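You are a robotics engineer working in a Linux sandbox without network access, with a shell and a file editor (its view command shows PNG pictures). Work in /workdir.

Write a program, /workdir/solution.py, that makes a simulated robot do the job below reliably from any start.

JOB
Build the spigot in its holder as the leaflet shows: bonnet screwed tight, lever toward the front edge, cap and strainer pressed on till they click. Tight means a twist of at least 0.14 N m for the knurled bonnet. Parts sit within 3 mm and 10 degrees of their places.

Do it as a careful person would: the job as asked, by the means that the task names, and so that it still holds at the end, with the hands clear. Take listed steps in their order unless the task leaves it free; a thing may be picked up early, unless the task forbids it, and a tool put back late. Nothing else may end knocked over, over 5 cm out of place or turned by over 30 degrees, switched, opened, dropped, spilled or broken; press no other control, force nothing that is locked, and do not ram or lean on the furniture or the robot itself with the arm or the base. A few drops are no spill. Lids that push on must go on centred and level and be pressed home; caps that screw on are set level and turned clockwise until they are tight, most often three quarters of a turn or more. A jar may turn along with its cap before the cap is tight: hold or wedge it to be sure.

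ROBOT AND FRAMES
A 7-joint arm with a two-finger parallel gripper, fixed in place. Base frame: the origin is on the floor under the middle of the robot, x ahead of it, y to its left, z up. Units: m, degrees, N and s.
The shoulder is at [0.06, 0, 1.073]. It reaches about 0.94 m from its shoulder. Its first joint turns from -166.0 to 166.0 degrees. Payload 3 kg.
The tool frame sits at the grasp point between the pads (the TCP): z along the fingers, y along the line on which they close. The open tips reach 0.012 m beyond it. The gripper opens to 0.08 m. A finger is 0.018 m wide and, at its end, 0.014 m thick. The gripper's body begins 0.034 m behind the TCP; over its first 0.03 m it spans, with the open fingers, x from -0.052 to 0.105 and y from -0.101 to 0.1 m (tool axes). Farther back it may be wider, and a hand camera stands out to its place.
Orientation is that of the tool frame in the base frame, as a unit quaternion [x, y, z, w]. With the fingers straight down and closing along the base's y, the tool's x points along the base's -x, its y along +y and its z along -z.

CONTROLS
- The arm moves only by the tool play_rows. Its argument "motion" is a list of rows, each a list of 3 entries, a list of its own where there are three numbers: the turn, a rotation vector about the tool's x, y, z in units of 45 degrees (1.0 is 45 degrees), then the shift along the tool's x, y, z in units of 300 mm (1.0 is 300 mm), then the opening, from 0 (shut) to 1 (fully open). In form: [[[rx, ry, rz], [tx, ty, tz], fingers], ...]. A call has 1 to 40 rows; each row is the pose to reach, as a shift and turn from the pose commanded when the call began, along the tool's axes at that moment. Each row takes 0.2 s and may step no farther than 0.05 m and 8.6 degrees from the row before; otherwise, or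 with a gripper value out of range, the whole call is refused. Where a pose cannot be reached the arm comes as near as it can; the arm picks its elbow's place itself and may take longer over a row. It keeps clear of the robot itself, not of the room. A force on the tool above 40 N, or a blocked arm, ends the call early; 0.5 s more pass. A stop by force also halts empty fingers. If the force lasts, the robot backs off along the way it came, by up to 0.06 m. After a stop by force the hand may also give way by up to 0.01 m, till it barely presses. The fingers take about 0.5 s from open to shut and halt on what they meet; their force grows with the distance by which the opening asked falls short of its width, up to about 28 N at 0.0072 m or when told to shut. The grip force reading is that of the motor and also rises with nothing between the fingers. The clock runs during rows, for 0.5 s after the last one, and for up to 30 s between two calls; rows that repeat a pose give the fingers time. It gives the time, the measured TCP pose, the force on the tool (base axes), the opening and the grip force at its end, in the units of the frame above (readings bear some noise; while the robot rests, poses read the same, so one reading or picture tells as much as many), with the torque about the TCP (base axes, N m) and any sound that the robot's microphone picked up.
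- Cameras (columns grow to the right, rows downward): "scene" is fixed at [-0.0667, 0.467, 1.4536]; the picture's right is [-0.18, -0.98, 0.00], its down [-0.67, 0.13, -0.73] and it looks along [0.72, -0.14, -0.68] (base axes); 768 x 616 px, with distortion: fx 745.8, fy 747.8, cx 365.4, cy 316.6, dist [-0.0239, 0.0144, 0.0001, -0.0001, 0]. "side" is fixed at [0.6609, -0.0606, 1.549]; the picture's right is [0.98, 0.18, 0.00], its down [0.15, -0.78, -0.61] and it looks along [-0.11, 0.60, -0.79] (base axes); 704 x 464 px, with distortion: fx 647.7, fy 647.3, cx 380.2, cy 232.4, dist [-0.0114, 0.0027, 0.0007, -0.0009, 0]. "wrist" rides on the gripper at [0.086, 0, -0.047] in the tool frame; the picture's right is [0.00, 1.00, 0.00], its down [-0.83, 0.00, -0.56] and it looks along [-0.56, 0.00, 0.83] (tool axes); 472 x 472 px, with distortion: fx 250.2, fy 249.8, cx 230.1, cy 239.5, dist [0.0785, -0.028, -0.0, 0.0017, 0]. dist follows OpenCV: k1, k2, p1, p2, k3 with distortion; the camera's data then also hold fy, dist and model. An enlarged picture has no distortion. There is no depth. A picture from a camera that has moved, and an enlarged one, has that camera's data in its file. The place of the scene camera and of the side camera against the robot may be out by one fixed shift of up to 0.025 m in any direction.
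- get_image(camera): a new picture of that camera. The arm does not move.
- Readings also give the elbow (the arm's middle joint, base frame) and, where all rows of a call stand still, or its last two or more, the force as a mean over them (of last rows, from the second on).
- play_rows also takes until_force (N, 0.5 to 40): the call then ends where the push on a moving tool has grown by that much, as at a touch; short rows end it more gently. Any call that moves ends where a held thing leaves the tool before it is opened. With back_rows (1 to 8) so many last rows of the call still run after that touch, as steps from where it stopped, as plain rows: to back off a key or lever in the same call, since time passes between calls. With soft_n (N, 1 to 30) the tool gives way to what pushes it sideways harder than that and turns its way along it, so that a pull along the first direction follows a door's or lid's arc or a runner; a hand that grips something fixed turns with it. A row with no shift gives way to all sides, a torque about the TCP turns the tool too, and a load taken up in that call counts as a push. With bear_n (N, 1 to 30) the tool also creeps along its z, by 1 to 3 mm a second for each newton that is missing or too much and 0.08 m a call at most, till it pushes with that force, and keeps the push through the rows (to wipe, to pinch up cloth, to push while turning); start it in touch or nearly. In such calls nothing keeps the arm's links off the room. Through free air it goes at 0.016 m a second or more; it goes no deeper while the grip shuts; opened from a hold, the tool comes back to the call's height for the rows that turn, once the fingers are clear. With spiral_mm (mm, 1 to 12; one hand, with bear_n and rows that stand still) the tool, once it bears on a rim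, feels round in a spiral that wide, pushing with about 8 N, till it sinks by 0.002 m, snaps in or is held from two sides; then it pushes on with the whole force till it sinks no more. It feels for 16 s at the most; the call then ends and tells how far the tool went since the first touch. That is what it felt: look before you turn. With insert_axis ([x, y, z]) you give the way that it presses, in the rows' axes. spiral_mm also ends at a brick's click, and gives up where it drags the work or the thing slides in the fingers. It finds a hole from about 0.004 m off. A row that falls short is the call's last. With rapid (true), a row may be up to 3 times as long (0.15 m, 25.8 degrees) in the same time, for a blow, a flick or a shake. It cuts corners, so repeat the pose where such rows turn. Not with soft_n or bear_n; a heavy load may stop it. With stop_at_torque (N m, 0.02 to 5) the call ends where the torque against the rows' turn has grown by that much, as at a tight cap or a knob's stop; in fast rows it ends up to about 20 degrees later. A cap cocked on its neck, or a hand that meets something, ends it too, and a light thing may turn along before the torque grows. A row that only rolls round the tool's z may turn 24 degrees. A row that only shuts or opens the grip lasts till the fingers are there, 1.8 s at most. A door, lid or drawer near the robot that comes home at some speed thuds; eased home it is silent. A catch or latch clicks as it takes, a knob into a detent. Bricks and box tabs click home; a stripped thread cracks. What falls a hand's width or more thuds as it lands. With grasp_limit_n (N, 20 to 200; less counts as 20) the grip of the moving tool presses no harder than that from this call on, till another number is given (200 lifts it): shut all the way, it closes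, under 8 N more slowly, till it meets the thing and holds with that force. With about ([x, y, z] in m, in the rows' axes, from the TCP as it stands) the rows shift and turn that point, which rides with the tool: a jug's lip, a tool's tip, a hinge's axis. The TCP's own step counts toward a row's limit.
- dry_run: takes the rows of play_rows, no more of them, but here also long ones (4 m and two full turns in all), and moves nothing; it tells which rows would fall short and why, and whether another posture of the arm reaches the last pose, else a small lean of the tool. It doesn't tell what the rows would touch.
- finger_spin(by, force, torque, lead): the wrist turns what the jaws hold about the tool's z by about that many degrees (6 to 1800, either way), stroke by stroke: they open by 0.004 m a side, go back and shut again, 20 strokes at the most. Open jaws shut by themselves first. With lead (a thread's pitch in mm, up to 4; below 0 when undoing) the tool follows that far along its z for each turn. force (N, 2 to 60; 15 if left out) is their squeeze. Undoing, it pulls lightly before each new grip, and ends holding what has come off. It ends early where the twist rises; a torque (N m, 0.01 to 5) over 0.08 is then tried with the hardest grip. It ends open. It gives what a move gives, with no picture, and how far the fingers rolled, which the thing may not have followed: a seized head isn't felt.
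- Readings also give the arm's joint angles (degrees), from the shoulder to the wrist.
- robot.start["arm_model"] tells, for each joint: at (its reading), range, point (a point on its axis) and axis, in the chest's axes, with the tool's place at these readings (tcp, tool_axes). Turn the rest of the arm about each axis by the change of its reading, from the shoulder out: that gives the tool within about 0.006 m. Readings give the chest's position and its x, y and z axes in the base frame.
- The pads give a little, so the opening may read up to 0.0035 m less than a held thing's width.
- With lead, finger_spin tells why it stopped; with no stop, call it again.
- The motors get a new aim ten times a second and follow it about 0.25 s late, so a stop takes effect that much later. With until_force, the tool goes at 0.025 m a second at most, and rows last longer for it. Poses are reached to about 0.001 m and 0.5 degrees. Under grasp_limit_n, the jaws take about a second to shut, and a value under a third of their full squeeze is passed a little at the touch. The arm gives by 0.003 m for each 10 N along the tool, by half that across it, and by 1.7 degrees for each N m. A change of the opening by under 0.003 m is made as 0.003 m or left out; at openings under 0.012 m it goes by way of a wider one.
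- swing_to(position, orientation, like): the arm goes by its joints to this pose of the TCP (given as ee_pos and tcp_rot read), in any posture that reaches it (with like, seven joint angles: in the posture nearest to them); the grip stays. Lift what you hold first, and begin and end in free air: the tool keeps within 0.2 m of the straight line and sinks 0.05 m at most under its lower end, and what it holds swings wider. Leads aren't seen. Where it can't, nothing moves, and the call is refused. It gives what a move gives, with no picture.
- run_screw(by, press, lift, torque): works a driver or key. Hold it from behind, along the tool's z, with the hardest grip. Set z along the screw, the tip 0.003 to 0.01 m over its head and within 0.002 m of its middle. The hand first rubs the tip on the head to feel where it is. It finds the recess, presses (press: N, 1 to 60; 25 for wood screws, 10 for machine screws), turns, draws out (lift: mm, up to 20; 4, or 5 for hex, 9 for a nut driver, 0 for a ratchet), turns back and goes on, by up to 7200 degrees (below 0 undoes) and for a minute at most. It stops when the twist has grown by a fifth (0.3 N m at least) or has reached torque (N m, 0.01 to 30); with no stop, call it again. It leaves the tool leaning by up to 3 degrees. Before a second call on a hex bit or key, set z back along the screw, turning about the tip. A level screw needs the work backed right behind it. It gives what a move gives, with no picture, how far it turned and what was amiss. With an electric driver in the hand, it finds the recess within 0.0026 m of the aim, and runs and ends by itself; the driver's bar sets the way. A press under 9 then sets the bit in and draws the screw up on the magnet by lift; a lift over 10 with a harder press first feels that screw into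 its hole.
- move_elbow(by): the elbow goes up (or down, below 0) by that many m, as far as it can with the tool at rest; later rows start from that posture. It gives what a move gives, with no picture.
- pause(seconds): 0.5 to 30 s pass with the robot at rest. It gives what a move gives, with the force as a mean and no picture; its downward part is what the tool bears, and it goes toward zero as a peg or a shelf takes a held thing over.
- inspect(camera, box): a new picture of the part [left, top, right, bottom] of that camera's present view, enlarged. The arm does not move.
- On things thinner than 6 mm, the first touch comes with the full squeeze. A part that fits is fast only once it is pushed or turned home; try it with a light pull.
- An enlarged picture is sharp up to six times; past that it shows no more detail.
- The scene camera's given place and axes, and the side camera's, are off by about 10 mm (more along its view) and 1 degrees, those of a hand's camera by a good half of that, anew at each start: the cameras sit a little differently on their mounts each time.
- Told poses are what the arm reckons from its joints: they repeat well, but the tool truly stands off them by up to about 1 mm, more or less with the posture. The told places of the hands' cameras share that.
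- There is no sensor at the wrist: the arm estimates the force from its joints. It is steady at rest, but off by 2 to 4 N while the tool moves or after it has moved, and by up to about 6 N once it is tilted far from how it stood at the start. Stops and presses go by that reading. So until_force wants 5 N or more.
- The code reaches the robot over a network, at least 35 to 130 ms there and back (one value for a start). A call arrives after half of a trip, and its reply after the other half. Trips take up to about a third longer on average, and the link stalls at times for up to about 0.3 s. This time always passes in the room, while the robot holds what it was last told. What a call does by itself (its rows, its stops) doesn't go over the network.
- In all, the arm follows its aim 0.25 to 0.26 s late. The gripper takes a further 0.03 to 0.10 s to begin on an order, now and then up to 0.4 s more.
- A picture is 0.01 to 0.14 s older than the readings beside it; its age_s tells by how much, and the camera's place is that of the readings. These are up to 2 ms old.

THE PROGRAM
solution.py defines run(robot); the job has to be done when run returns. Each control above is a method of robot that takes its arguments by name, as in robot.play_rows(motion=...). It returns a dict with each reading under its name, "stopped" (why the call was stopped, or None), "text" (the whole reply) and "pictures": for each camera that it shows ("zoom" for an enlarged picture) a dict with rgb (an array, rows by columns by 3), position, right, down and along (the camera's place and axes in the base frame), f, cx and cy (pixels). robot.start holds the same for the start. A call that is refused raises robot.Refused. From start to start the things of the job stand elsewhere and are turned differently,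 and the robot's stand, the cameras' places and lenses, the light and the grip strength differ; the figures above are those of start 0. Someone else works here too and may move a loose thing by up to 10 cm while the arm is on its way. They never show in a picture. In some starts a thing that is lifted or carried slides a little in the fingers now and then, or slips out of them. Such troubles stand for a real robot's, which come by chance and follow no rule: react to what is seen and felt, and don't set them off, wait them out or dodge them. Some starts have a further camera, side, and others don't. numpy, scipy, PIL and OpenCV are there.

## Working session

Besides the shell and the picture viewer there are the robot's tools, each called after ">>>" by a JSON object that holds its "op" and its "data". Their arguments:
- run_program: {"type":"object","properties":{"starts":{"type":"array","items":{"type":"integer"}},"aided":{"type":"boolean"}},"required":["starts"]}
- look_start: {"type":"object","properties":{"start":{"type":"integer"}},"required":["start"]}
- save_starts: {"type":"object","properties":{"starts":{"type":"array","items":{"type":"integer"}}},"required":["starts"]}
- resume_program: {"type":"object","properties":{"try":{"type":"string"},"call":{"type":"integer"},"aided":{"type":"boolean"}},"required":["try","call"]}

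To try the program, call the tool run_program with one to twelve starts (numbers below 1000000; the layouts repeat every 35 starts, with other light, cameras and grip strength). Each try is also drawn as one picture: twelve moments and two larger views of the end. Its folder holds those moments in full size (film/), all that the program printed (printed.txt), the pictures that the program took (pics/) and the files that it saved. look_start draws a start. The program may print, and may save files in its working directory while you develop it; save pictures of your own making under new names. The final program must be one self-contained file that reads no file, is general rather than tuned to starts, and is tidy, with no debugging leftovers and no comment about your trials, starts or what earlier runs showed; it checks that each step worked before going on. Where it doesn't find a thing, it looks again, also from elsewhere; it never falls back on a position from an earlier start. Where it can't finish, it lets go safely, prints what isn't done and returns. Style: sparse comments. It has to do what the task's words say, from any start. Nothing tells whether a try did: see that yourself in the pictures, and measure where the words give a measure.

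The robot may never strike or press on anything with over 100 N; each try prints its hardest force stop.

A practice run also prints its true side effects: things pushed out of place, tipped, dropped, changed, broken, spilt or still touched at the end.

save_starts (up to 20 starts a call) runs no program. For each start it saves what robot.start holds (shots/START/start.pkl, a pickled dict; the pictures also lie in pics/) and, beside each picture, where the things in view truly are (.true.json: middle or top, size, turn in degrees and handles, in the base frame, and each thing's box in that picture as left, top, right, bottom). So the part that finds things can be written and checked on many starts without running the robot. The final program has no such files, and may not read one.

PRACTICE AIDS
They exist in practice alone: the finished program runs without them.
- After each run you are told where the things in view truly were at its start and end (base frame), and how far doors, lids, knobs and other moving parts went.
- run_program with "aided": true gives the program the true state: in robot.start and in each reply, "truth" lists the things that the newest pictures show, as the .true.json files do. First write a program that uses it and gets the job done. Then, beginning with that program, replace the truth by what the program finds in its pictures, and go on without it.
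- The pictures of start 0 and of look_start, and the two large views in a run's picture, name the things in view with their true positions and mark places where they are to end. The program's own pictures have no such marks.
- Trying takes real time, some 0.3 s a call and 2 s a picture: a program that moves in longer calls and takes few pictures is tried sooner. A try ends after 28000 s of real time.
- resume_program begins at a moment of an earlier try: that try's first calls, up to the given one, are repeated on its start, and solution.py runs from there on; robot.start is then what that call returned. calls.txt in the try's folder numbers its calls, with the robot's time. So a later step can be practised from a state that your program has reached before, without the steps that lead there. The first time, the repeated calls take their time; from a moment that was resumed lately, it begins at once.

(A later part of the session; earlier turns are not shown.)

```bash
cd /workdir && cat src/a_geom.py src/b_shape.py src/c_parts.py
```

```text
"""Builds the crock spigot in its holder. Lengths are in mm and angles in degrees; poses are 4x4 matrices."""
from contextlib import suppress
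from functools import cache, partial
from typing import NamedTuple

import cv2
import numpy as np
from numpy.linalg import inv, norm
from scipy.optimize import least_squares
from scipy.spatial import cKDTree
from scipy.spatial.transform import Rotation

TABLE = 740.0
X, Y, Z = np.eye(3)


# ---------------------------------------------------------------- poses

def shift(x=0.0, y=0.0, z=0.0):
    T = np.eye(4)
    T[:3, 3] = x, y, z
    return T


def turn(axis, angle=1.0):
    T = np.eye(4)
    T[:3, :3] = cv2.Rodrigues(np.radians(np.asarray(axis, float) * angle))[0]
    return T


def frame(axes, origin):
    T = shift(*origin)
    T[:3, :3] = axes
    return T


def apply(T, points):
    return np.asarray(points, float) @ T[:3, :3].T + T[:3, 3]


def unit(v):
    return v / np.maximum(norm(v, axis=-1, keepdims=True), 1e-9)


def rotvec(T):
    return Rotation.from_matrix(T[:3, :3]).as_rotvec(degrees=True)


def heading(v):
    return np.degrees(np.arctan2(v[1], v[0]))


def wrap(angle, period=360.0):
    return (angle + period / 2) % period - period / 2


def between(a, b):
    return np.degrees(np.arccos(np.clip(unit(a) @ unit(b), -1, 1)))


def nudge(T, step, about):
    """T shifted by step[:3] and turned by step[3:] about a point, in the outer frame."""
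    return shift(*(about + step[:3])) @ turn(step[3:]) @ shift(*-about) @ T


def grid(extent, step):
    axes = [np.arange(-int(e / step), int(e / step) + 1) * step for e in extent]
    return np.stack(np.meshgrid(*axes), -1).reshape(-1, 3).astype(float)

# ---------------------------------------------------------------- shapes

class Shape:
    """Convex solids, for hiding and clearance, and the edges that show in a picture."""

    def __init__(self, spacing=1.5):
        self.spacing = spacing
        self.solids, self.hulls, self.barrels = [], [], []
        self.points, self.tangents, self.corners = np.zeros((3, 0, 3))

    def _solid(self, outline, span, T):
        a = np.array(outline, float)
        d = np.roll(a, -1, 0) - a
        n = unit(np.c_[d[:, 1], -d[:, 0]])
        n *= np.sign(np.sum(n * (a - a.mean(0))))
        keep = np.ones(len(a), bool) if span else (a[:, 0] > 0) | (d[:, 0] != 0)
        self.solids.append((inv(T), n[keep], np.sum(n * a, 1)[keep], span))
        if span:
            corners = [(x, y, z) for x, y in a for z in span]
        else:
            corners = [(r * np.cos(k * np.pi / 6), r * np.sin(k * np.pi / 6), z) for r, z in a for k in range(12)]
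        self.hulls.append(apply(T, corners))
        self.corners = np.vstack(self.hulls)

    def lathe(self, outline, T=np.eye(4)):
        self._solid(outline, None, T)

    def tube(self, inner, outer, z0, z1, T=np.eye(4), outlined=True):
        self.lathe([(inner, z0), (outer, z0), (outer, z1), (inner, z1)], T)
        if outlined:
            self.barrels.append((T, outer, z0, z1))

    def prism(self, outline, z0, z1, T=np.eye(4)):
        self._solid(outline, (z0, z1), T)

    def box(self, x, y, z, T=np.eye(4)):
        self.prism([(x[0], y[0]), (x[1], y[0]), (x[1], y[1]), (x[0], y[1])], *sorted(z), T)

    def _edge(self, points, tangents, T):
        self.points = np.vstack([self.points, apply(T, points)])
        self.tangents = np.vstack([self.tangents, unit(tangents) @ T[:3, :3].T])

    def circle(self, r, z, T=np.eye(4), arc=(0, 360)):
        n = max(4, int(np.radians(arc[1] - arc[0]) * max(round(r), 4) / self.spacing))
        a = np.radians(arc[0] + (arc[1] - arc[0]) * (np.arange(n) + 0.5) / n)
        self._edge(np.c_[r * np.cos(a), r * np.sin(a), np.full(n, z)], np.c_[-np.sin(a), np.cos(a), 0 * a], T)

    def line(self, *corners, T=np.eye(4)):
        for a, b in zip(np.array(corners[:-1], float), np.array(corners[1:], float)):
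            n = max(3, int(norm(b - a) / self.spacing))
            self._edge(a + np.outer((np.arange(n) + 0.5) / n, b - a), np.tile(b - a, (n, 1)), T)

    def port(self, wall, r, z, angle):
        """The edge of a cross hole of radius r in a round wall."""
        a = (np.arange(14) + 0.5) * 2 * np.pi / 14
        y, x = r * np.cos(a), np.sqrt(wall ** 2 - (r * np.cos(a)) ** 2)
        self._edge(np.c_[x, y, z + r * np.sin(a)], np.c_[y * np.sin(a) / x, -np.sin(a), np.cos(a)], turn(Z, angle))

    def finished(self, middle=(0, 0, 0)):
        self.middle = np.array(middle, float)
        self.radius = norm(self.corners - self.middle, axis=1).max(initial=0)
        return self

    def distance(self, points):
        """Distance from the solids, negative inside; near corners it is a little short."""
        best = np.full(len(points), np.inf)
        for T, n, c, span in self.solids:
            p = apply(T, points)
            if span:
                d = np.maximum((n @ p[:, :2].T - c[:, None]).max(0), np.maximum(span[0] - p[:, 2], p[:, 2] - span[1]))
            else:
                d = (n @ np.array([np.hypot(p[:, 0], p[:, 1]), p[:, 2]]) - c[:, None]).max(0)
            best = np.minimum(best, d)
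        return best

    def skin(self, step):
        """Points on the surface, about step apart."""
        lo, hi = self.corners.min(0), self.corners.max(0)
        points = (lo + hi) / 2 + grid((hi - lo) / 2 + step, step)
        points = points[abs(self.distance(points)) < 0.55 * step]
        for _ in range(3):
            slope = np.transpose([self.distance(points + e) - self.distance(points - e) for e in 0.01 * np.eye(3)])
            points = points - unit(slope) * self.distance(points)[:, None]
        return np.vstack([points, self.corners])

    def edges(self, eye):
        """Edge points and tangents, with the outlines of round walls as seen from eye."""
        points, tangents = [self.points], [self.tangents]
        for T, r, z0, z1 in self.barrels:
            e = apply(inv(T), eye)
            if np.hypot(e[0], e[1]) > 1.5 * r:
                n = max(3, int((z1 - z0) / self.spacing))
                z = z0 + (z1 - z0) * (np.arange(n) + 0.5) / n
                for side in (-1, 1):
                    a = np.arctan2(e[1], e[0]) + side * np.arccos(r / np.hypot(e[0], e[1]))
                    points.append(apply(T, np.c_[np.full(n, r * np.cos(a)), np.full(n, r * np.sin(a)), z]))
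                    tangents.append(np.tile(T[:3, 2], (n, 1)))
        return np.vstack(points), np.vstack(tangents)


RAY = np.r_[0.5, 1, 1.6, np.arange(2.5, 30, 1.5), np.arange(30, 80, 3)]


def hidden(points, eye, things):
    """Which points lie behind one of things, a list of (shape, pose, margin)."""
    rays = points[:, None] + unit(eye - points)[:, None] * RAY[:, None]
    out = np.zeros(len(points), bool)
    for shape, T, margin in things:
        left = np.flatnonzero(~out)
        d = shape.distance(apply(inv(T), rays[left].reshape(-1, 3))).reshape(len(left), len(RAY))
        out[left] = (d < margin).any(1)
    return out


# ---------------------------------------------------------------- the things of the job
# The holder's x runs from spout to shank and its y away from the front edge. Round parts lie along their z.

ALONG_X = turn(Y, 90)
FLOOR = 34.1
SHANK = shift(z=17.55) @ ALONG_X
ARROW = [(-19.2, -27, 56.3), (-6.05, -32.1, 56.3), (-6.05, -21.9, 56.3)]


def holder_shape():
    s = Shape(3.0)
    w, l, top = 21.8, 33.83, 55.85
    s.box((-32, 32), (-56, 56), (0, 8))
    s.box((-w, w), (-l, l), (8, FLOOR))
    for j in (-1, 1):
        s.prism([(-FLOOR, j * l), (-top, j * l), (-top, j * 19.6), (2 - top, j * 17.6), (-FLOOR, j * 17.6)], -w, w, ALONG_X)
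        s.line((-w, j * 19.6, top), (-w, j * l, top), (w, j * l, top), (w, j * 19.6, top), (-w, j * 19.6, top))
        s.line((-17.8, j * 17.6, top - 2), (17.8, j * 17.6, top - 2))
        s.line((-17.8, j * 17.6, FLOOR), (17.8, j * 17.6, FLOOR))
        s.line((-w, j * l, 8), (w, j * l, 8))
        s.line((j * w, -l, 8), (j * w, l, 8))
        s.line((j * w, -8.75, FLOOR), (j * w, 8.75, FLOOR))
        for i in (-1, 1):
            s.box((i * 17.8, i * w), (j * 8.75, j * 17.6), (FLOOR, top - 0.5))
            s.line((i * w, j * l, 8), (i * w, j * l, top))
            for x in (17.8, w):
                s.line((i * x, j * 8.75, FLOOR), (i * x, j * 8.75, top - 3))
            s.circle(3.16, 8.75, shift(i * 20.05, j * 45.05))
    s.line(*ARROW, ARROW[0])
    return s.finished((0, 0, 36))


def body_shape():
    s = Shape()
    s.tube(13.4, 17.05, 0.7, 35)
    s.tube(0, 16, 0, 2.5, outlined=False)
    s.tube(14.7, 16.7, 30, 35.55, outlined=False)
    s.tube(0, 8, 15, 24, SHANK, outlined=False)
    s.tube(0, 15.8, 24.1, 27.05, SHANK)
    s.tube(0, 8.02, 27.05, 60.6, SHANK)
    s.tube(0, 6.5, 60, 62.1, SHANK, outlined=False)
    s.tube(0, 7.5, -40, -16, SHANK)
    s.tube(0, 7.5, 3, 22, shift(x=-43), outlined=False)
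    for r, z in (16.75, 35.55), (14.67, 35.55), (13.4, 34.2), (17.05, 0.7):
        s.circle(r, z)
    for r, x in (15.8, 24.1), (15.8, 27.05), (8.02, 60.65), (6.53, 62.1):
        s.circle(r, x, SHANK)
    return s.finished((0, 0, 25))


def liner_shape():
    s = Shape()
    s.tube(10.35, 13.02, 0.8, 29.5)
    for r, z in (13.02, 29.9), (11.2, 29.95), (10.35, 29.2), (13.02, 0.8):
        s.circle(r, z)
    for angle in (0, 90, 180, 270):
        s.port(13.02, 3.42, 15, angle)
    return s.finished((0, 0, 18))


def core_shape():
    s = Shape(1.0)
    s.tube(0, 10.02, 1, 29.9)
    s.tube(0, 5, 29.9, 44.35)
    s.box((-3.9, 3.9), (-2.8, 2.8), (44, 56.9))
    s.tube(0, 2.62, 56.9, 65.25)
    s.tube(0, 1.8, 65, 66.05, outlined=False)
    for r, z in (10.02, 1), (9.7, 29.9), (5, 29.9), (5, 44.35), (2.62, 65.25), (1.8, 66.05):
        s.circle(r, z)
    for k in (-1, 1):
        a, b = 3.9 * k, 2.8 * k
        s.line((a, -b, 46), (a, -b, 56.9), (a, b, 56.9))
        s.line((a, b, 46), (a, b, 56.9), (-a, b, 56.9))
        s.port(10.02, 3.9, 14.9, 90 * k)
    return s.finished((0, 0, 35))


def ring_shape(inner, outer, half, lead, squeeze=0.0):
    s, T = Shape(), np.diag([1 + squeeze / 7, 1 - squeeze, 1, 1])
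    s.lathe([(inner, lead - half), (inner + lead, -half), (outer, -half), (outer, half), (inner + lead, half), (inner, half - lead)], T)
    s.barrels.append((T, outer, -half, half))
    for k in (-1, 1):
        for r, z in (outer, half), (inner + lead, half), (inner, half - lead):
            s.circle(r, k * z, T)
    return s.finished((0, 0, 0))


def gasket_shape(width=31.76):
    """The gasket is soft: between the fingers it is only so wide along its y."""
    return ring_shape(8.4, 15.88, 3.05, 1.22, max(1 - width / 31.76, 0))


def bonnet_shape():
    s = Shape()
    s.tube(5.53, 20.75, 12, 20.05)
    s.tube(17.5, 21, 0.2, 12)
    for r, z in (20.72, 20.05), (5.53, 20.05), (21, 0.3):
        s.circle(r, z)
    return s.finished((0, 0, 15))


def lever_shape():
    s = Shape()
    s.box((-6, 6), (-51, -4), (0, 12))
    for k in (-1, 1):
        s.box((k * 4.5, k * 9.9), (-5, 5), (0, 12))
        s.prism([(-9.9, k * 3.4), (9.9, k * 3.4), (9.3, k * 6), (5.5, k * 9.8), (-5.5, k * 9.8), (-9.3, k * 6)], 0, 12)
    for z in (0.1, 12):
        for k in (-1, 1):
            s.line((k * 5.98, -48, z), (k * 5.98, -9.93, z), (k * 9.32, -6.6, z))
            s.line((k * 9.94, -4, z), (k * 9.94, 3, z))
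            s.line((k * 3.4, -51.7, z), (k * 5.6, -49.6, z))
            s.line((k * 6, 8.9, z), (k * 9, 5.9, z))
        s.line((-2.5, -52.05, z), (2.5, -52.05, z))
        s.line((-3, 9.85, z), (3, 9.85, z))
    s.line((-4.47, -3.38, 12), (4.47, -3.38, 12), (4.47, 3.38, 12), (-4.47, 3.38, 12), (-4.47, -3.38, 12))
    return s.finished((0, -12, 9))


def cap_shape():
    s = Shape(1.0)
    s.tube(0, 8.52, 0.05, 12.4)
    s.lathe([(0, 12.4), (8.5, 12.4), (6, 14.9), (0, 14.9)])
    for r, z in (8.52, 0.05), (8.52, 12.4), (6, 14.9):
        s.circle(r, z)
    return s.finished((0, 0, 9))


def strainer_shape():
    s = Shape()
    s.tube(8.35, 11.48, 0.05, 16)
    s.tube(0, 10.52, 16, 37)
    s.lathe([(0, 37), (10.5, 37), (7.5, 40), (0, 40)])
    for r, z in (11.45, 0), (9.67, 0), (8.35, 1.3), (11.45, 16), (7.55, 40):
        s.circle(r, z)
    return s.finished((0, 0, 14))


def rest_shape():
    s = Shape(4.0)
    s.box((-24, 24), (-80, 80), (0, 5))
    for z in (0, 5):
        s.line((-24, -80, z), (24, -80, z), (24, 80, z), (-24, 80, z), (-24, -80, z))
    s.tube(0, 8, 5, 12.5, shift(y=56), outlined=False)
    for k in (-1, 1):
        s.box((k * 3.7, k * 7.5), (-13.75, 13.75), (5, 13.5))
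        s.box((-3.3, 3.3), (k * 13.5, k * 17), (5, 11.3))
        s.box((-13.5, 13.5), (k * 9.7 - 56, k * 12.8 - 56), (5, 10))
    return s.finished((0, 0, 5))


def bottle_shape():
    s = Shape(3.0)
    s.lathe([(0, 0), (29, 0), (29, 100), (17, 145), (0, 145)])
    s.circle(13.5, 145)
    return s.finished((0, 0, 70))


def leaflet_shape():
    """A wall that leans back from the leaflet's front edge."""
    s = Shape()
    s.prism([(0, -5), (-275, 175), (-275, 220), (0, 220)], -650, 260, ALONG_X)
    return s.finished((0, 0, 0))


def finger_shape(opening):
    s = Shape()
    for k in (-1, 1):
        y = opening / 2
        s.box((-9, 9), (k * y, k * (y + 14)), (-6, 12))
        s.prism([(6, k * (y + 7)), (6, k * (y + 15)), (40, k * (y + 27)), (40, k * (y + 12))], -10.5, 10.5, ALONG_X)
    return s.finished((0, 0, 0))


def pad_shape():
    """The edges that the wrist camera sees of the open fingers."""
    s = Shape(0.8)
    for k in (-1, 1):
        s.line((7.5, k * 43, 10.68), (7.5, k * 50, 10.68))
        s.line((-9, k * 43.5, -5.5), (-9, k * 48, -5.5))
        s.line((8.73, k * 54.33, -4), (8.72, k * 54.26, 8))
        s.line((9, k * 49.36, -4), (8.72, k * 49.49, 8))
    return s.finished((0, 0, 0))


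def hand_shape():
    s = Shape()
    side = [(18, -34), (27, -90), (32, -100), (32, -125)]
    s.prism(side + [(-x, z) for x, z in side[::-1]], -102, 102, turn(X, 90))
    s.box((-53, -20), (-22, 22), (-86, -42))
    s.box((76, 114), (-19, 19), (-83, -44))
    s.prism([(20, -82), (80, -58), (85, -80), (25, -104)], -10, 10, turn(X, 90))
    s.tube(0, 50, -290, -105, outlined=False)
    return s.finished((0, 0, -60))


SHAPES = dict(holder=holder_shape(), rest=rest_shape(), body=body_shape(), liner=liner_shape(), core=core_shape(),
              seal=ring_shape(5.46, 12.87, 2.35, 1.0), bonnet=bonnet_shape(), lever=lever_shape(), cap=cap_shape(),
              gasket=gasket_shape(), strainer=strainer_shape(),
              leaflet=leaflet_shape(), bottle=bottle_shape(), pads=pad_shape())
```

```bash
cd /workdir && cat src/d_vision.py src/e_arm.py
```

```text
# ---------------------------------------------------------------- pictures

def told_pose(picture):
    axes = np.transpose([picture["right"], picture["down"], picture["along"]])
    return frame(Rotation.from_matrix(axes).as_matrix(), 1000 * np.array(picture["position"]))


class View:
    """An undistorted picture with its camera pose and its oriented edge points."""

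    def __init__(self, picture, pose):
        self.rgb = np.ascontiguousarray(picture["rgb"])
        self.f, self.centre = picture["f"], np.array([picture["cx"], picture["cy"]])
        self.size = np.array(self.rgb.shape[1::-1])
        self.pose = pose
        self.screens = []
        self.maps = None
        self._find_edges()

    @property
    def eye(self):
        return self.pose[:3, 3]

    def _find_edges(self):
        image = cv2.GaussianBlur(np.sqrt(self.rgb.astype(np.float32) + 12), (0, 0), 1.1)
        gx, gy = (cv2.Scharr(image, -1, a, 1 - a) / 32 for a in (1, 0))
        xx, yy, xy = (gx * gx).sum(2), (gy * gy).sum(2), (gx * gy).sum(2)
        strength = np.sqrt((xx + yy + np.hypot(xx - yy, 2 * xy)) / 2)
        v, u = np.nonzero(strength[3:-3, 3:-3] > max(0.11, 2.8 * np.median(strength)))
        u, v = u + 3, v + 3
        angle = np.arctan2(2 * xy[v, u], xx[v, u] - yy[v, u]) / 2
        at, normal = np.c_[u, v].astype(float), np.c_[np.cos(angle), np.sin(angle)]
        mid = strength[v, u]
        lo, hi, far_lo, far_hi = (sample(strength, at + k * normal) for k in (-1, 1, -3, 3))
        peak = (mid > lo) & (mid >= hi) & (np.minimum(far_lo, far_hi) < 0.6 * mid)
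        offset = (lo - hi)[peak] / (2 * (lo + hi - 2 * mid)[peak])
        self.edge_normal = normal[peak]
        self.edge_at = at[peak] + offset[:, None] * self.edge_normal
        self.edge_strength = mid[peak]
        self.tree = cKDTree(self.edge_at)

    def project(self, points):
        p = (points - self.eye) @ self.pose[:3, :3]
        return self.centre + self.f * p[..., :2] / np.maximum(p[..., 2:], 1)

    def normals(self, points, tangents):
        """Picture places of edge points, and the edges' normals there."""
        at = self.project(points)
        d = unit(self.project(points + 0.1 * tangents) - at)
        return at, np.stack([d[..., 1], -d[..., 0]], -1)

    def inside(self, at, border=4):
        return ((at > border) & (at < self.size - 1 - border)).all(-1)

    def scale(self, point):
        """Pixels to a millimetre at a point."""
        return self.f / max((point - self.eye) @ self.pose[:3, 2], 1)

    def on_level(self, at, z):
        ray = np.concatenate([(at - self.centre) / self.f, np.ones(at.shape[:-1] + (1,))], -1) @ self.pose[:3, :3].T
        return self.eye + ray * (z - self.eye[2]) / np.minimum(ray[..., 2:], -1e-3)

    def edge_distance(self, at, normal):
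        """Pixels to the nearest edge of like direction, to the nearest pixel."""
        if self.maps is None:
            angle = np.degrees(np.arctan2(self.edge_normal[:, 1], self.edge_normal[:, 0]))
            u, v = np.rint(self.edge_at).astype(int).T
            self.maps = np.zeros((12, *self.rgb.shape[:2]), np.float32)
            for k in range(12):
                mask, like = np.ones(self.rgb.shape[:2], np.uint8), abs(wrap(angle - 15 * k, 180)) < 16
                mask[v[like], u[like]] = 0
                self.maps[k] = cv2.distanceTransform(mask, cv2.DIST_L2, 3)
        k = np.rint(np.degrees(np.arctan2(normal[..., 1], normal[..., 0])) / 15).astype(int) % 12
        p = np.clip(np.rint(at).astype(int), 0, self.size - 1)
        return self.maps[k, p[..., 1], p[..., 0]]

    def nearest(self, at, normal, reach):
        """For each model point the signed pixel gap to the nearest like edge, nan where there is none."""
        gap = np.full(len(at), np.nan)
        if len(self.edge_at) and len(at):
            d, i = self.tree.query(at, k=int(np.clip(5 * reach, 8, 40)), distance_upper_bound=reach + 0.7)
            i = np.minimum(i, len(self.edge_at) - 1)
            n = self.edge_normal[i]
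            like = np.einsum("ijk,ik->ij", n, normal)
            d = np.where(abs(like) > 0.94, d, np.inf)
            best, rows = d.argmin(1), np.arange(len(at))
            found = np.isfinite(d[rows, best])
            across = np.sum((self.edge_at[i[rows, best]] - at) * n[rows, best], 1)
            gap[found] = across[found] / like[rows, best][found]
        return gap


def sample(image, at):
    u, v = np.clip(at, 0, np.array(image.shape[1::-1]) - 1.001).T
    i, j = v.astype(int), u.astype(int)
    a, b = v - i, u - j
    return (image[i, j] * (1 - b) + image[i, j + 1] * b) * (1 - a) + (image[i + 1, j] * (1 - b) + image[i + 1, j + 1] * b) * a


def visible(shape, T, view):
    """The edge points and tangents of a shape, in its own frame, that a view would show."""
    points, tangents = shape.edges(apply(inv(T), view.eye))
    placed = apply(T, points)
    keep = view.inside(view.project(placed))
    keep &= abs(np.sum(unit(placed - view.eye) * (tangents @ T[:3, :3].T), 1)) < 0.97
    keep[keep] = ~hidden(placed[keep], view.eye, [(shape, T, -0.08)] + view.screens)
    return points[keep], tangents[keep]


def gaps(view, T, points, tangents, reach):
    at, normal = view.normals(apply(T, points), tangents @ T[:3, :3].T)
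    return normal, view.nearest(at, normal, reach)


def pull(view, T, points, tangents, about, reach):
    """The normal equations by which a view's edges shift a pose and turn it about a point."""
    pixels = max(reach * view.scale(about), 1.2)
    normal, gap = gaps(view, T, points, tangents, pixels)
    ok = np.isfinite(gap)
    placed, n = apply(T, points[ok]), normal[ok]
    p = (placed - view.eye) @ view.pose[:3, :3]
    g = np.c_[n, -np.sum(n * p[:, :2], 1) / p[:, 2]] * (view.f / p[:, 2:]) @ view.pose[:3, :3].T
    J = np.c_[g, np.radians(np.cross(placed - about, g))]
    w = 0.5 / (1 + (2.5 * gap[ok] / pixels) ** 2) ** 2 / max(1, pixels / 2) ** 2
    return (J.T * w) @ J, (J.T * w) @ gap[ok]


def refine(shape, T, views, slack, reaches=(1.5, 0.8, 0.4, 0.25), prior=None, axes=np.eye(3)):
    """Fits a pose to the edges. slack: how far it may be from prior along axes (mm) and about them (degrees).

    Returns the pose and the share of its edges that the views show."""
    prior = T if prior is None else prior
    free = np.kron(np.eye(2), axes) * np.array(slack, float)
    scaled = np.linalg.pinv(free)
    for reach in reaches:
        seen = [(view, *visible(shape, T, view)) for view in views]
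        for _ in range(3):
            about = apply(T, shape.middle)
            A, b = np.eye(6), -scaled @ np.r_[about - apply(prior, shape.middle), rotvec(T @ inv(prior))]
            for view, points, tangents in seen:
                stiffness, force = pull(view, T, points, tangents, about, reach)
                A, b = A + free.T @ stiffness @ free, b + free.T @ force
            T = nudge(T, free @ np.linalg.solve(A, b), about)
    return T, support(shape, T, views, seen)


def support(shape, T, views, seen=None):
    hits, count = 0.0, 8
    for view, points, tangents in seen or [(view, *visible(shape, T, view)) for view in views]:
        pixels = max(0.2 * view.scale(apply(T, shape.middle)), 1.2)
        gap = gaps(view, T, points, tangents, pixels)[1]
        hits += np.nansum(np.clip(1.3 - abs(gap) / pixels, 0, 1))
        count += len(points)
    return hits / count


def sweep(shape, T, views, offsets, blur):
    """Coarse scores of the pose T shifted by each of offsets; blur is the gap (mm) that still counts."""
    score, count = np.zeros(len(offsets)), np.full(len(offsets), 6.0)
    for view in views:
        points, tangents = visible(shape, T, view)
        stride = max(1, len(points) // 90)
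        placed = apply(T, points[::stride])
        normal = view.normals(placed, tangents[::stride] @ T[:3, :3].T)[1]
        at = view.project(placed + offsets[:, None])
        inside = view.inside(at)
        pixels = max(blur * view.scale(apply(T, shape.middle)), 1.5)
        score += (np.clip(1 - view.edge_distance(at, normal) / pixels, 0, 1) * inside).sum(1)
        count += len(placed)
    return score / count


def search(shape, guesses, views, extent, step, slack, keep=4):
    """The best fit within extent (mm along x, y, z) of any of the guesses: (pose, support)."""
    offsets, found = grid(extent, step), []
    for T in guesses:
        score = sweep(shape, T, views, offsets, 1.3 * step)
        for _ in range(2):
            k = score.argmax()
            found.append((score[k], shift(*offsets[k]) @ T))
            score[norm(offsets - offsets[k], axis=1) < 1.8 * step] = -1
    found.sort(key=lambda item: -item[0])
    reaches = [r for r in (3.2, 1.6, 0.8) if r < 1.7 * step] + [0.4, 0.25]
    return max((refine(shape, T, views, slack, reaches) for _, T in found[:keep]), key=lambda fit: fit[1])



# ---------------------------------------------------------------- the arm

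DOWN = turn(Y, 180)
MOUNT = frame(np.transpose([Y, (-0.8267, 0, -0.5627), (-0.5627, 0, 0.8267)]), (85.7, 0, -46.6))


def lean_of(T):
    """The turn about a level axis that takes a tool from upright to T."""
    return unit(np.cross(-Z, T[:3, 2])) * between(-Z, T[:3, 2])


class Joints:
    """The arm's geometry: which posture reaches a pose, and where its links are then."""

    def __init__(self, start):
        model = start["arm_model"]
        chest = frame(np.transpose(start["chest axes"]), 1000 * np.array(start["chest position"]))
        self.zero, self.range = np.array(model["at"]), np.array(model["range"])
        self.points = apply(chest, 1000 * np.array(model["point"]))
        self.axes = unit(np.array(model["axis"]) @ chest[:3, :3].T)
        self.tool = chest @ frame(np.transpose(model["tool_axes"]), 1000 * np.array(model["tcp"]))
        self.shoulder = self.points[0]

    def bearing(self, T):
        return heading(T[:3, 3] - 200 * T[:3, 2] - self.shoulder)

    def roll(self, T):
        """About what the last joint reads at a pose."""
        yaw = heading(-(turn(-lean_of(T)) @ T)[:3, 0])
        middle = self.range[6].mean()
        return wrap(self.bearing(T) - yaw - middle) + middle

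    def forward(self, angles):
        R, t = np.tile(np.eye(3), (len(angles), 1, 1)), np.zeros((len(angles), 3))
        points, axes = [], []
        for k in range(7):
            points.append(R @ self.points[k] + t)
            axes.append(R @ self.axes[k])
            step = Rotation.from_rotvec(axes[k] * (angles[:, [k]] - self.zero[k]), degrees=True).as_matrix()
            R, t = step @ R, np.einsum("nij,nj->ni", step, t - points[k]) + points[k]
        return R @ self.tool[:3, :3], R @ self.tool[:3, 3] + t, np.stack(points, 1), np.stack(axes, 1)

    def solve(self, poses):
        """For each pose: the room (degrees) left to the joints' limits, below 0 if out of reach, and the joints' places."""
        poses = np.array(poses)
        angles = np.array([(self.bearing(T), 45, 0, 85, 0, 55, self.roll(T)) for T in poses])
        limits = self.range.copy()
        limits[3, 0] = 32  # the elbow is straight here
        mobility = np.array([1, 1, 0.15, 1, 0.6, 1, 1])
        for k in range(24):
            R, p, points, axes = self.forward(angles)
            twist = Rotation.from_matrix(poses[:, :3, :3] @ R.transpose(0, 2, 1)).as_rotvec()
            error = np.c_[(poses[:, :3, 3] - p) / 300, twist]
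            J = np.concatenate([np.cross(axes, p[:, None] - points) / 300, axes], 2) * mobility[:, None]
            damped = J.transpose(0, 2, 1) @ J + (0.02 if k < 6 else 0.001) * np.eye(6)
            step = np.degrees(J @ np.linalg.solve(damped, error[..., None]))[..., 0] * mobility
            step /= np.maximum(1, abs(step).max(1, keepdims=True) / 20)
            angles = np.clip(angles + step, *limits.T)
        room = np.minimum(angles - limits[:, 0], limits[:, 1] - angles).min(1)
        return np.where(abs(error).max(1) < 0.002, room, -1), points

    def path(self, A, B, step=20.0):
        """Poses from A to B: straight, and rolling the way that the last joint can go."""
        yaw = wrap(self.bearing(B) - self.bearing(A)) - self.roll(B) + self.roll(A)
        first, last = lean_of(A), lean_of(B)
        way = B[:3, 3] - A[:3, 3]
        n = int(max(norm(way) / step, (abs(yaw) + norm(last - first)) / 8)) + 1
        upright = turn(-first) @ A
        return [frame((turn(first + k * (last - first)) @ turn(Z, k * yaw) @ upright)[:3, :3], A[:3, 3] + k * way)
                for k in np.arange(1, n + 1) / n]


class Arm:
    """Moves the tool and takes pictures. Poses are in the frame that the wrist camera's told place gives."""

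    def __init__(self, robot):
        self.robot, self.joints = robot, Joints(robot.start)
        self.bias, self.eye_error, self.clicked = np.zeros(3), np.eye(4), False
        self.read(robot.start)
        self.aim, self.asked = self.tool, 80.0

    def read(self, reply):
        self.reply = reply
        self.tool = frame(Rotation.from_quat(reply["tcp_rot"]).as_matrix(), 1000 * np.array(reply["ee_pos"]) + self.bias)
        self.force, self.opening = np.array(reply["wrist_force"]), 1000 * reply["opening"]
        self.clicked |= any(word in str(reply.get("heard")) for word in ("snap", "click"))
        return reply

    def rows(self, poses):
        steps = [inv(self.aim) @ T for T in poses]
        return [[(rotvec(D) / 45).tolist(), (D[:3, 3] / 300).tolist(), float(self.asked / 80)] for D in steps]

    def play(self, poses, loaded=False, **options):
        """One call. Returns why it stopped, or None. loaded: something may keep the tool from its aim."""
        reply = self.read(self.robot.play_rows(motion=self.rows(poses), **options))
        off = np.r_[poses[-1][:3, 3] - self.tool[:3, 3], rotvec(poses[-1] @ inv(self.tool))]
        slack = np.repeat([40, 10] if loaded else [0.6, 0.3], 3) * (not reply["stopped"])
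        self.aim = nudge(self.tool, np.clip(off, -slack, slack), self.tool[:3, 3])
        if reply["stopped"]: note("   stopped:", reply["stopped"], self.force)
        return reply["stopped"]

    def follow(self, poses, **options):
        for k in range(0, len(poses), 20):
            stopped = self.play(poses[k:k + 20] + poses[-1:] * (k + 20 >= len(poses)), **options)
            if stopped:
                return stopped

    def move(self, goal, step=20.0, **options):
        return self.follow(self.joints.path(self.aim, goal, step), **options)

    def settle(self, goal):
        """Goes to a pose close by as exactly as the arm can."""
        for _ in range(3):
            stopped = self.move(goal, 8)
            if stopped or abs(self.aim - goal)[:3, 3].max() < 0.1 and abs(rotvec(goal @ inv(self.aim))).max() < 0.1:
                return stopped

    def ease(self):
        """Takes back the push that the tool exerts."""
        if norm(self.aim[:3, 3] - self.tool[:3, 3]) > 0.8:
            self.move(self.tool)

    def push(self, end, way, force, beyond, until_click):
        """Pushes along way in small steps, till the force is reached or the tool is so far beyond the pose end."""
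        # The arm yields less along the line from its shoulder, so a straight push is aimed a little aside.
        line = unit(self.tool[:3, 3] - self.joints.shoulder)
        give = way - 0.7 * line * (line @ way)
        aside, idle, lag = give / (give @ way) - way, self.force, 0.0
        for _ in range(40):
            gone = (self.tool - end)[:3, 3] @ way
            if gone > beyond or lag > 30 or (idle - self.force) @ way > force or until_click and self.clicked:
                break
            if self.play([shift(*(gone + lag + 2.5) * way + lag * aside) @ end] * 2, loaded=True):
                break
            lag = (self.aim - self.tool)[:3, 3] @ way
            note("   push %.1f lag %.1f" % (gone, lag), self.force - idle, (self.tool - end)[:3, 3], self.clicked)

    def grip(self, opening):
        self.asked = np.clip(opening, 0, 80)
        self.play([self.aim] * 2)

    def spin(self, angle, torque, pitch):
        """Turns what stands between the fingers. True if the torque was reached."""
        reply = self.read(self.robot.finger_spin(by=angle, force=20, torque=torque, lead=pitch))
        self.aim, self.asked = self.tool, min(self.opening, 80)
        note("   spin", reply["stopped"], reply.get("fingers rolled"), reply.get("strokes"), self.tool, reply["text"][-160:].replace("\n", "; "))
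        return "torque" in reply["text"]

    def camera(self, tool):
        return tool @ MOUNT @ self.eye_error

    def picture(self, camera, box):
        picture = self.robot.inspect(camera=camera, box=[int(round(v)) for v in box])["pictures"]["zoom"]
        if camera != "wrist":
            return View(picture, told_pose(picture))
        tool = told_pose(picture) @ inv(MOUNT)
        change = tool[:3, 3] - self.tool[:3, 3]
        self.bias, self.tool, self.aim = self.bias + change, tool, shift(*change) @ self.aim
        view = View(picture, self.camera(tool))
        view.tool = tool
        return view

    def look(self, point, size, camera="wrist"):
        """An enlarged picture of about size mm round a point."""
        lens = self.robot.start["pictures"][camera]
        p = apply(inv(self.camera(self.tool) if camera == "wrist" else told_pose(lens)), point)
        ray, depth = p[:2] / max(p[2], 1), max(p[2], 1)
        square = min(ray @ ray, 1.5)
        at = (lens["cx"], lens["cy"]) + lens["f"] * ray * (1 + lens["dist"][0] * square + lens["dist"][1] * square ** 2)
        limit = np.array(lens["rgb"].shape[1::-1]) - 1
        half = limit / 2 * np.clip(lens["f"] * size / depth / limit.min(), 0.17, 1)
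        at = np.clip(at, half, limit - half)
        return self.picture(camera, np.r_[at - half, at + half])
```

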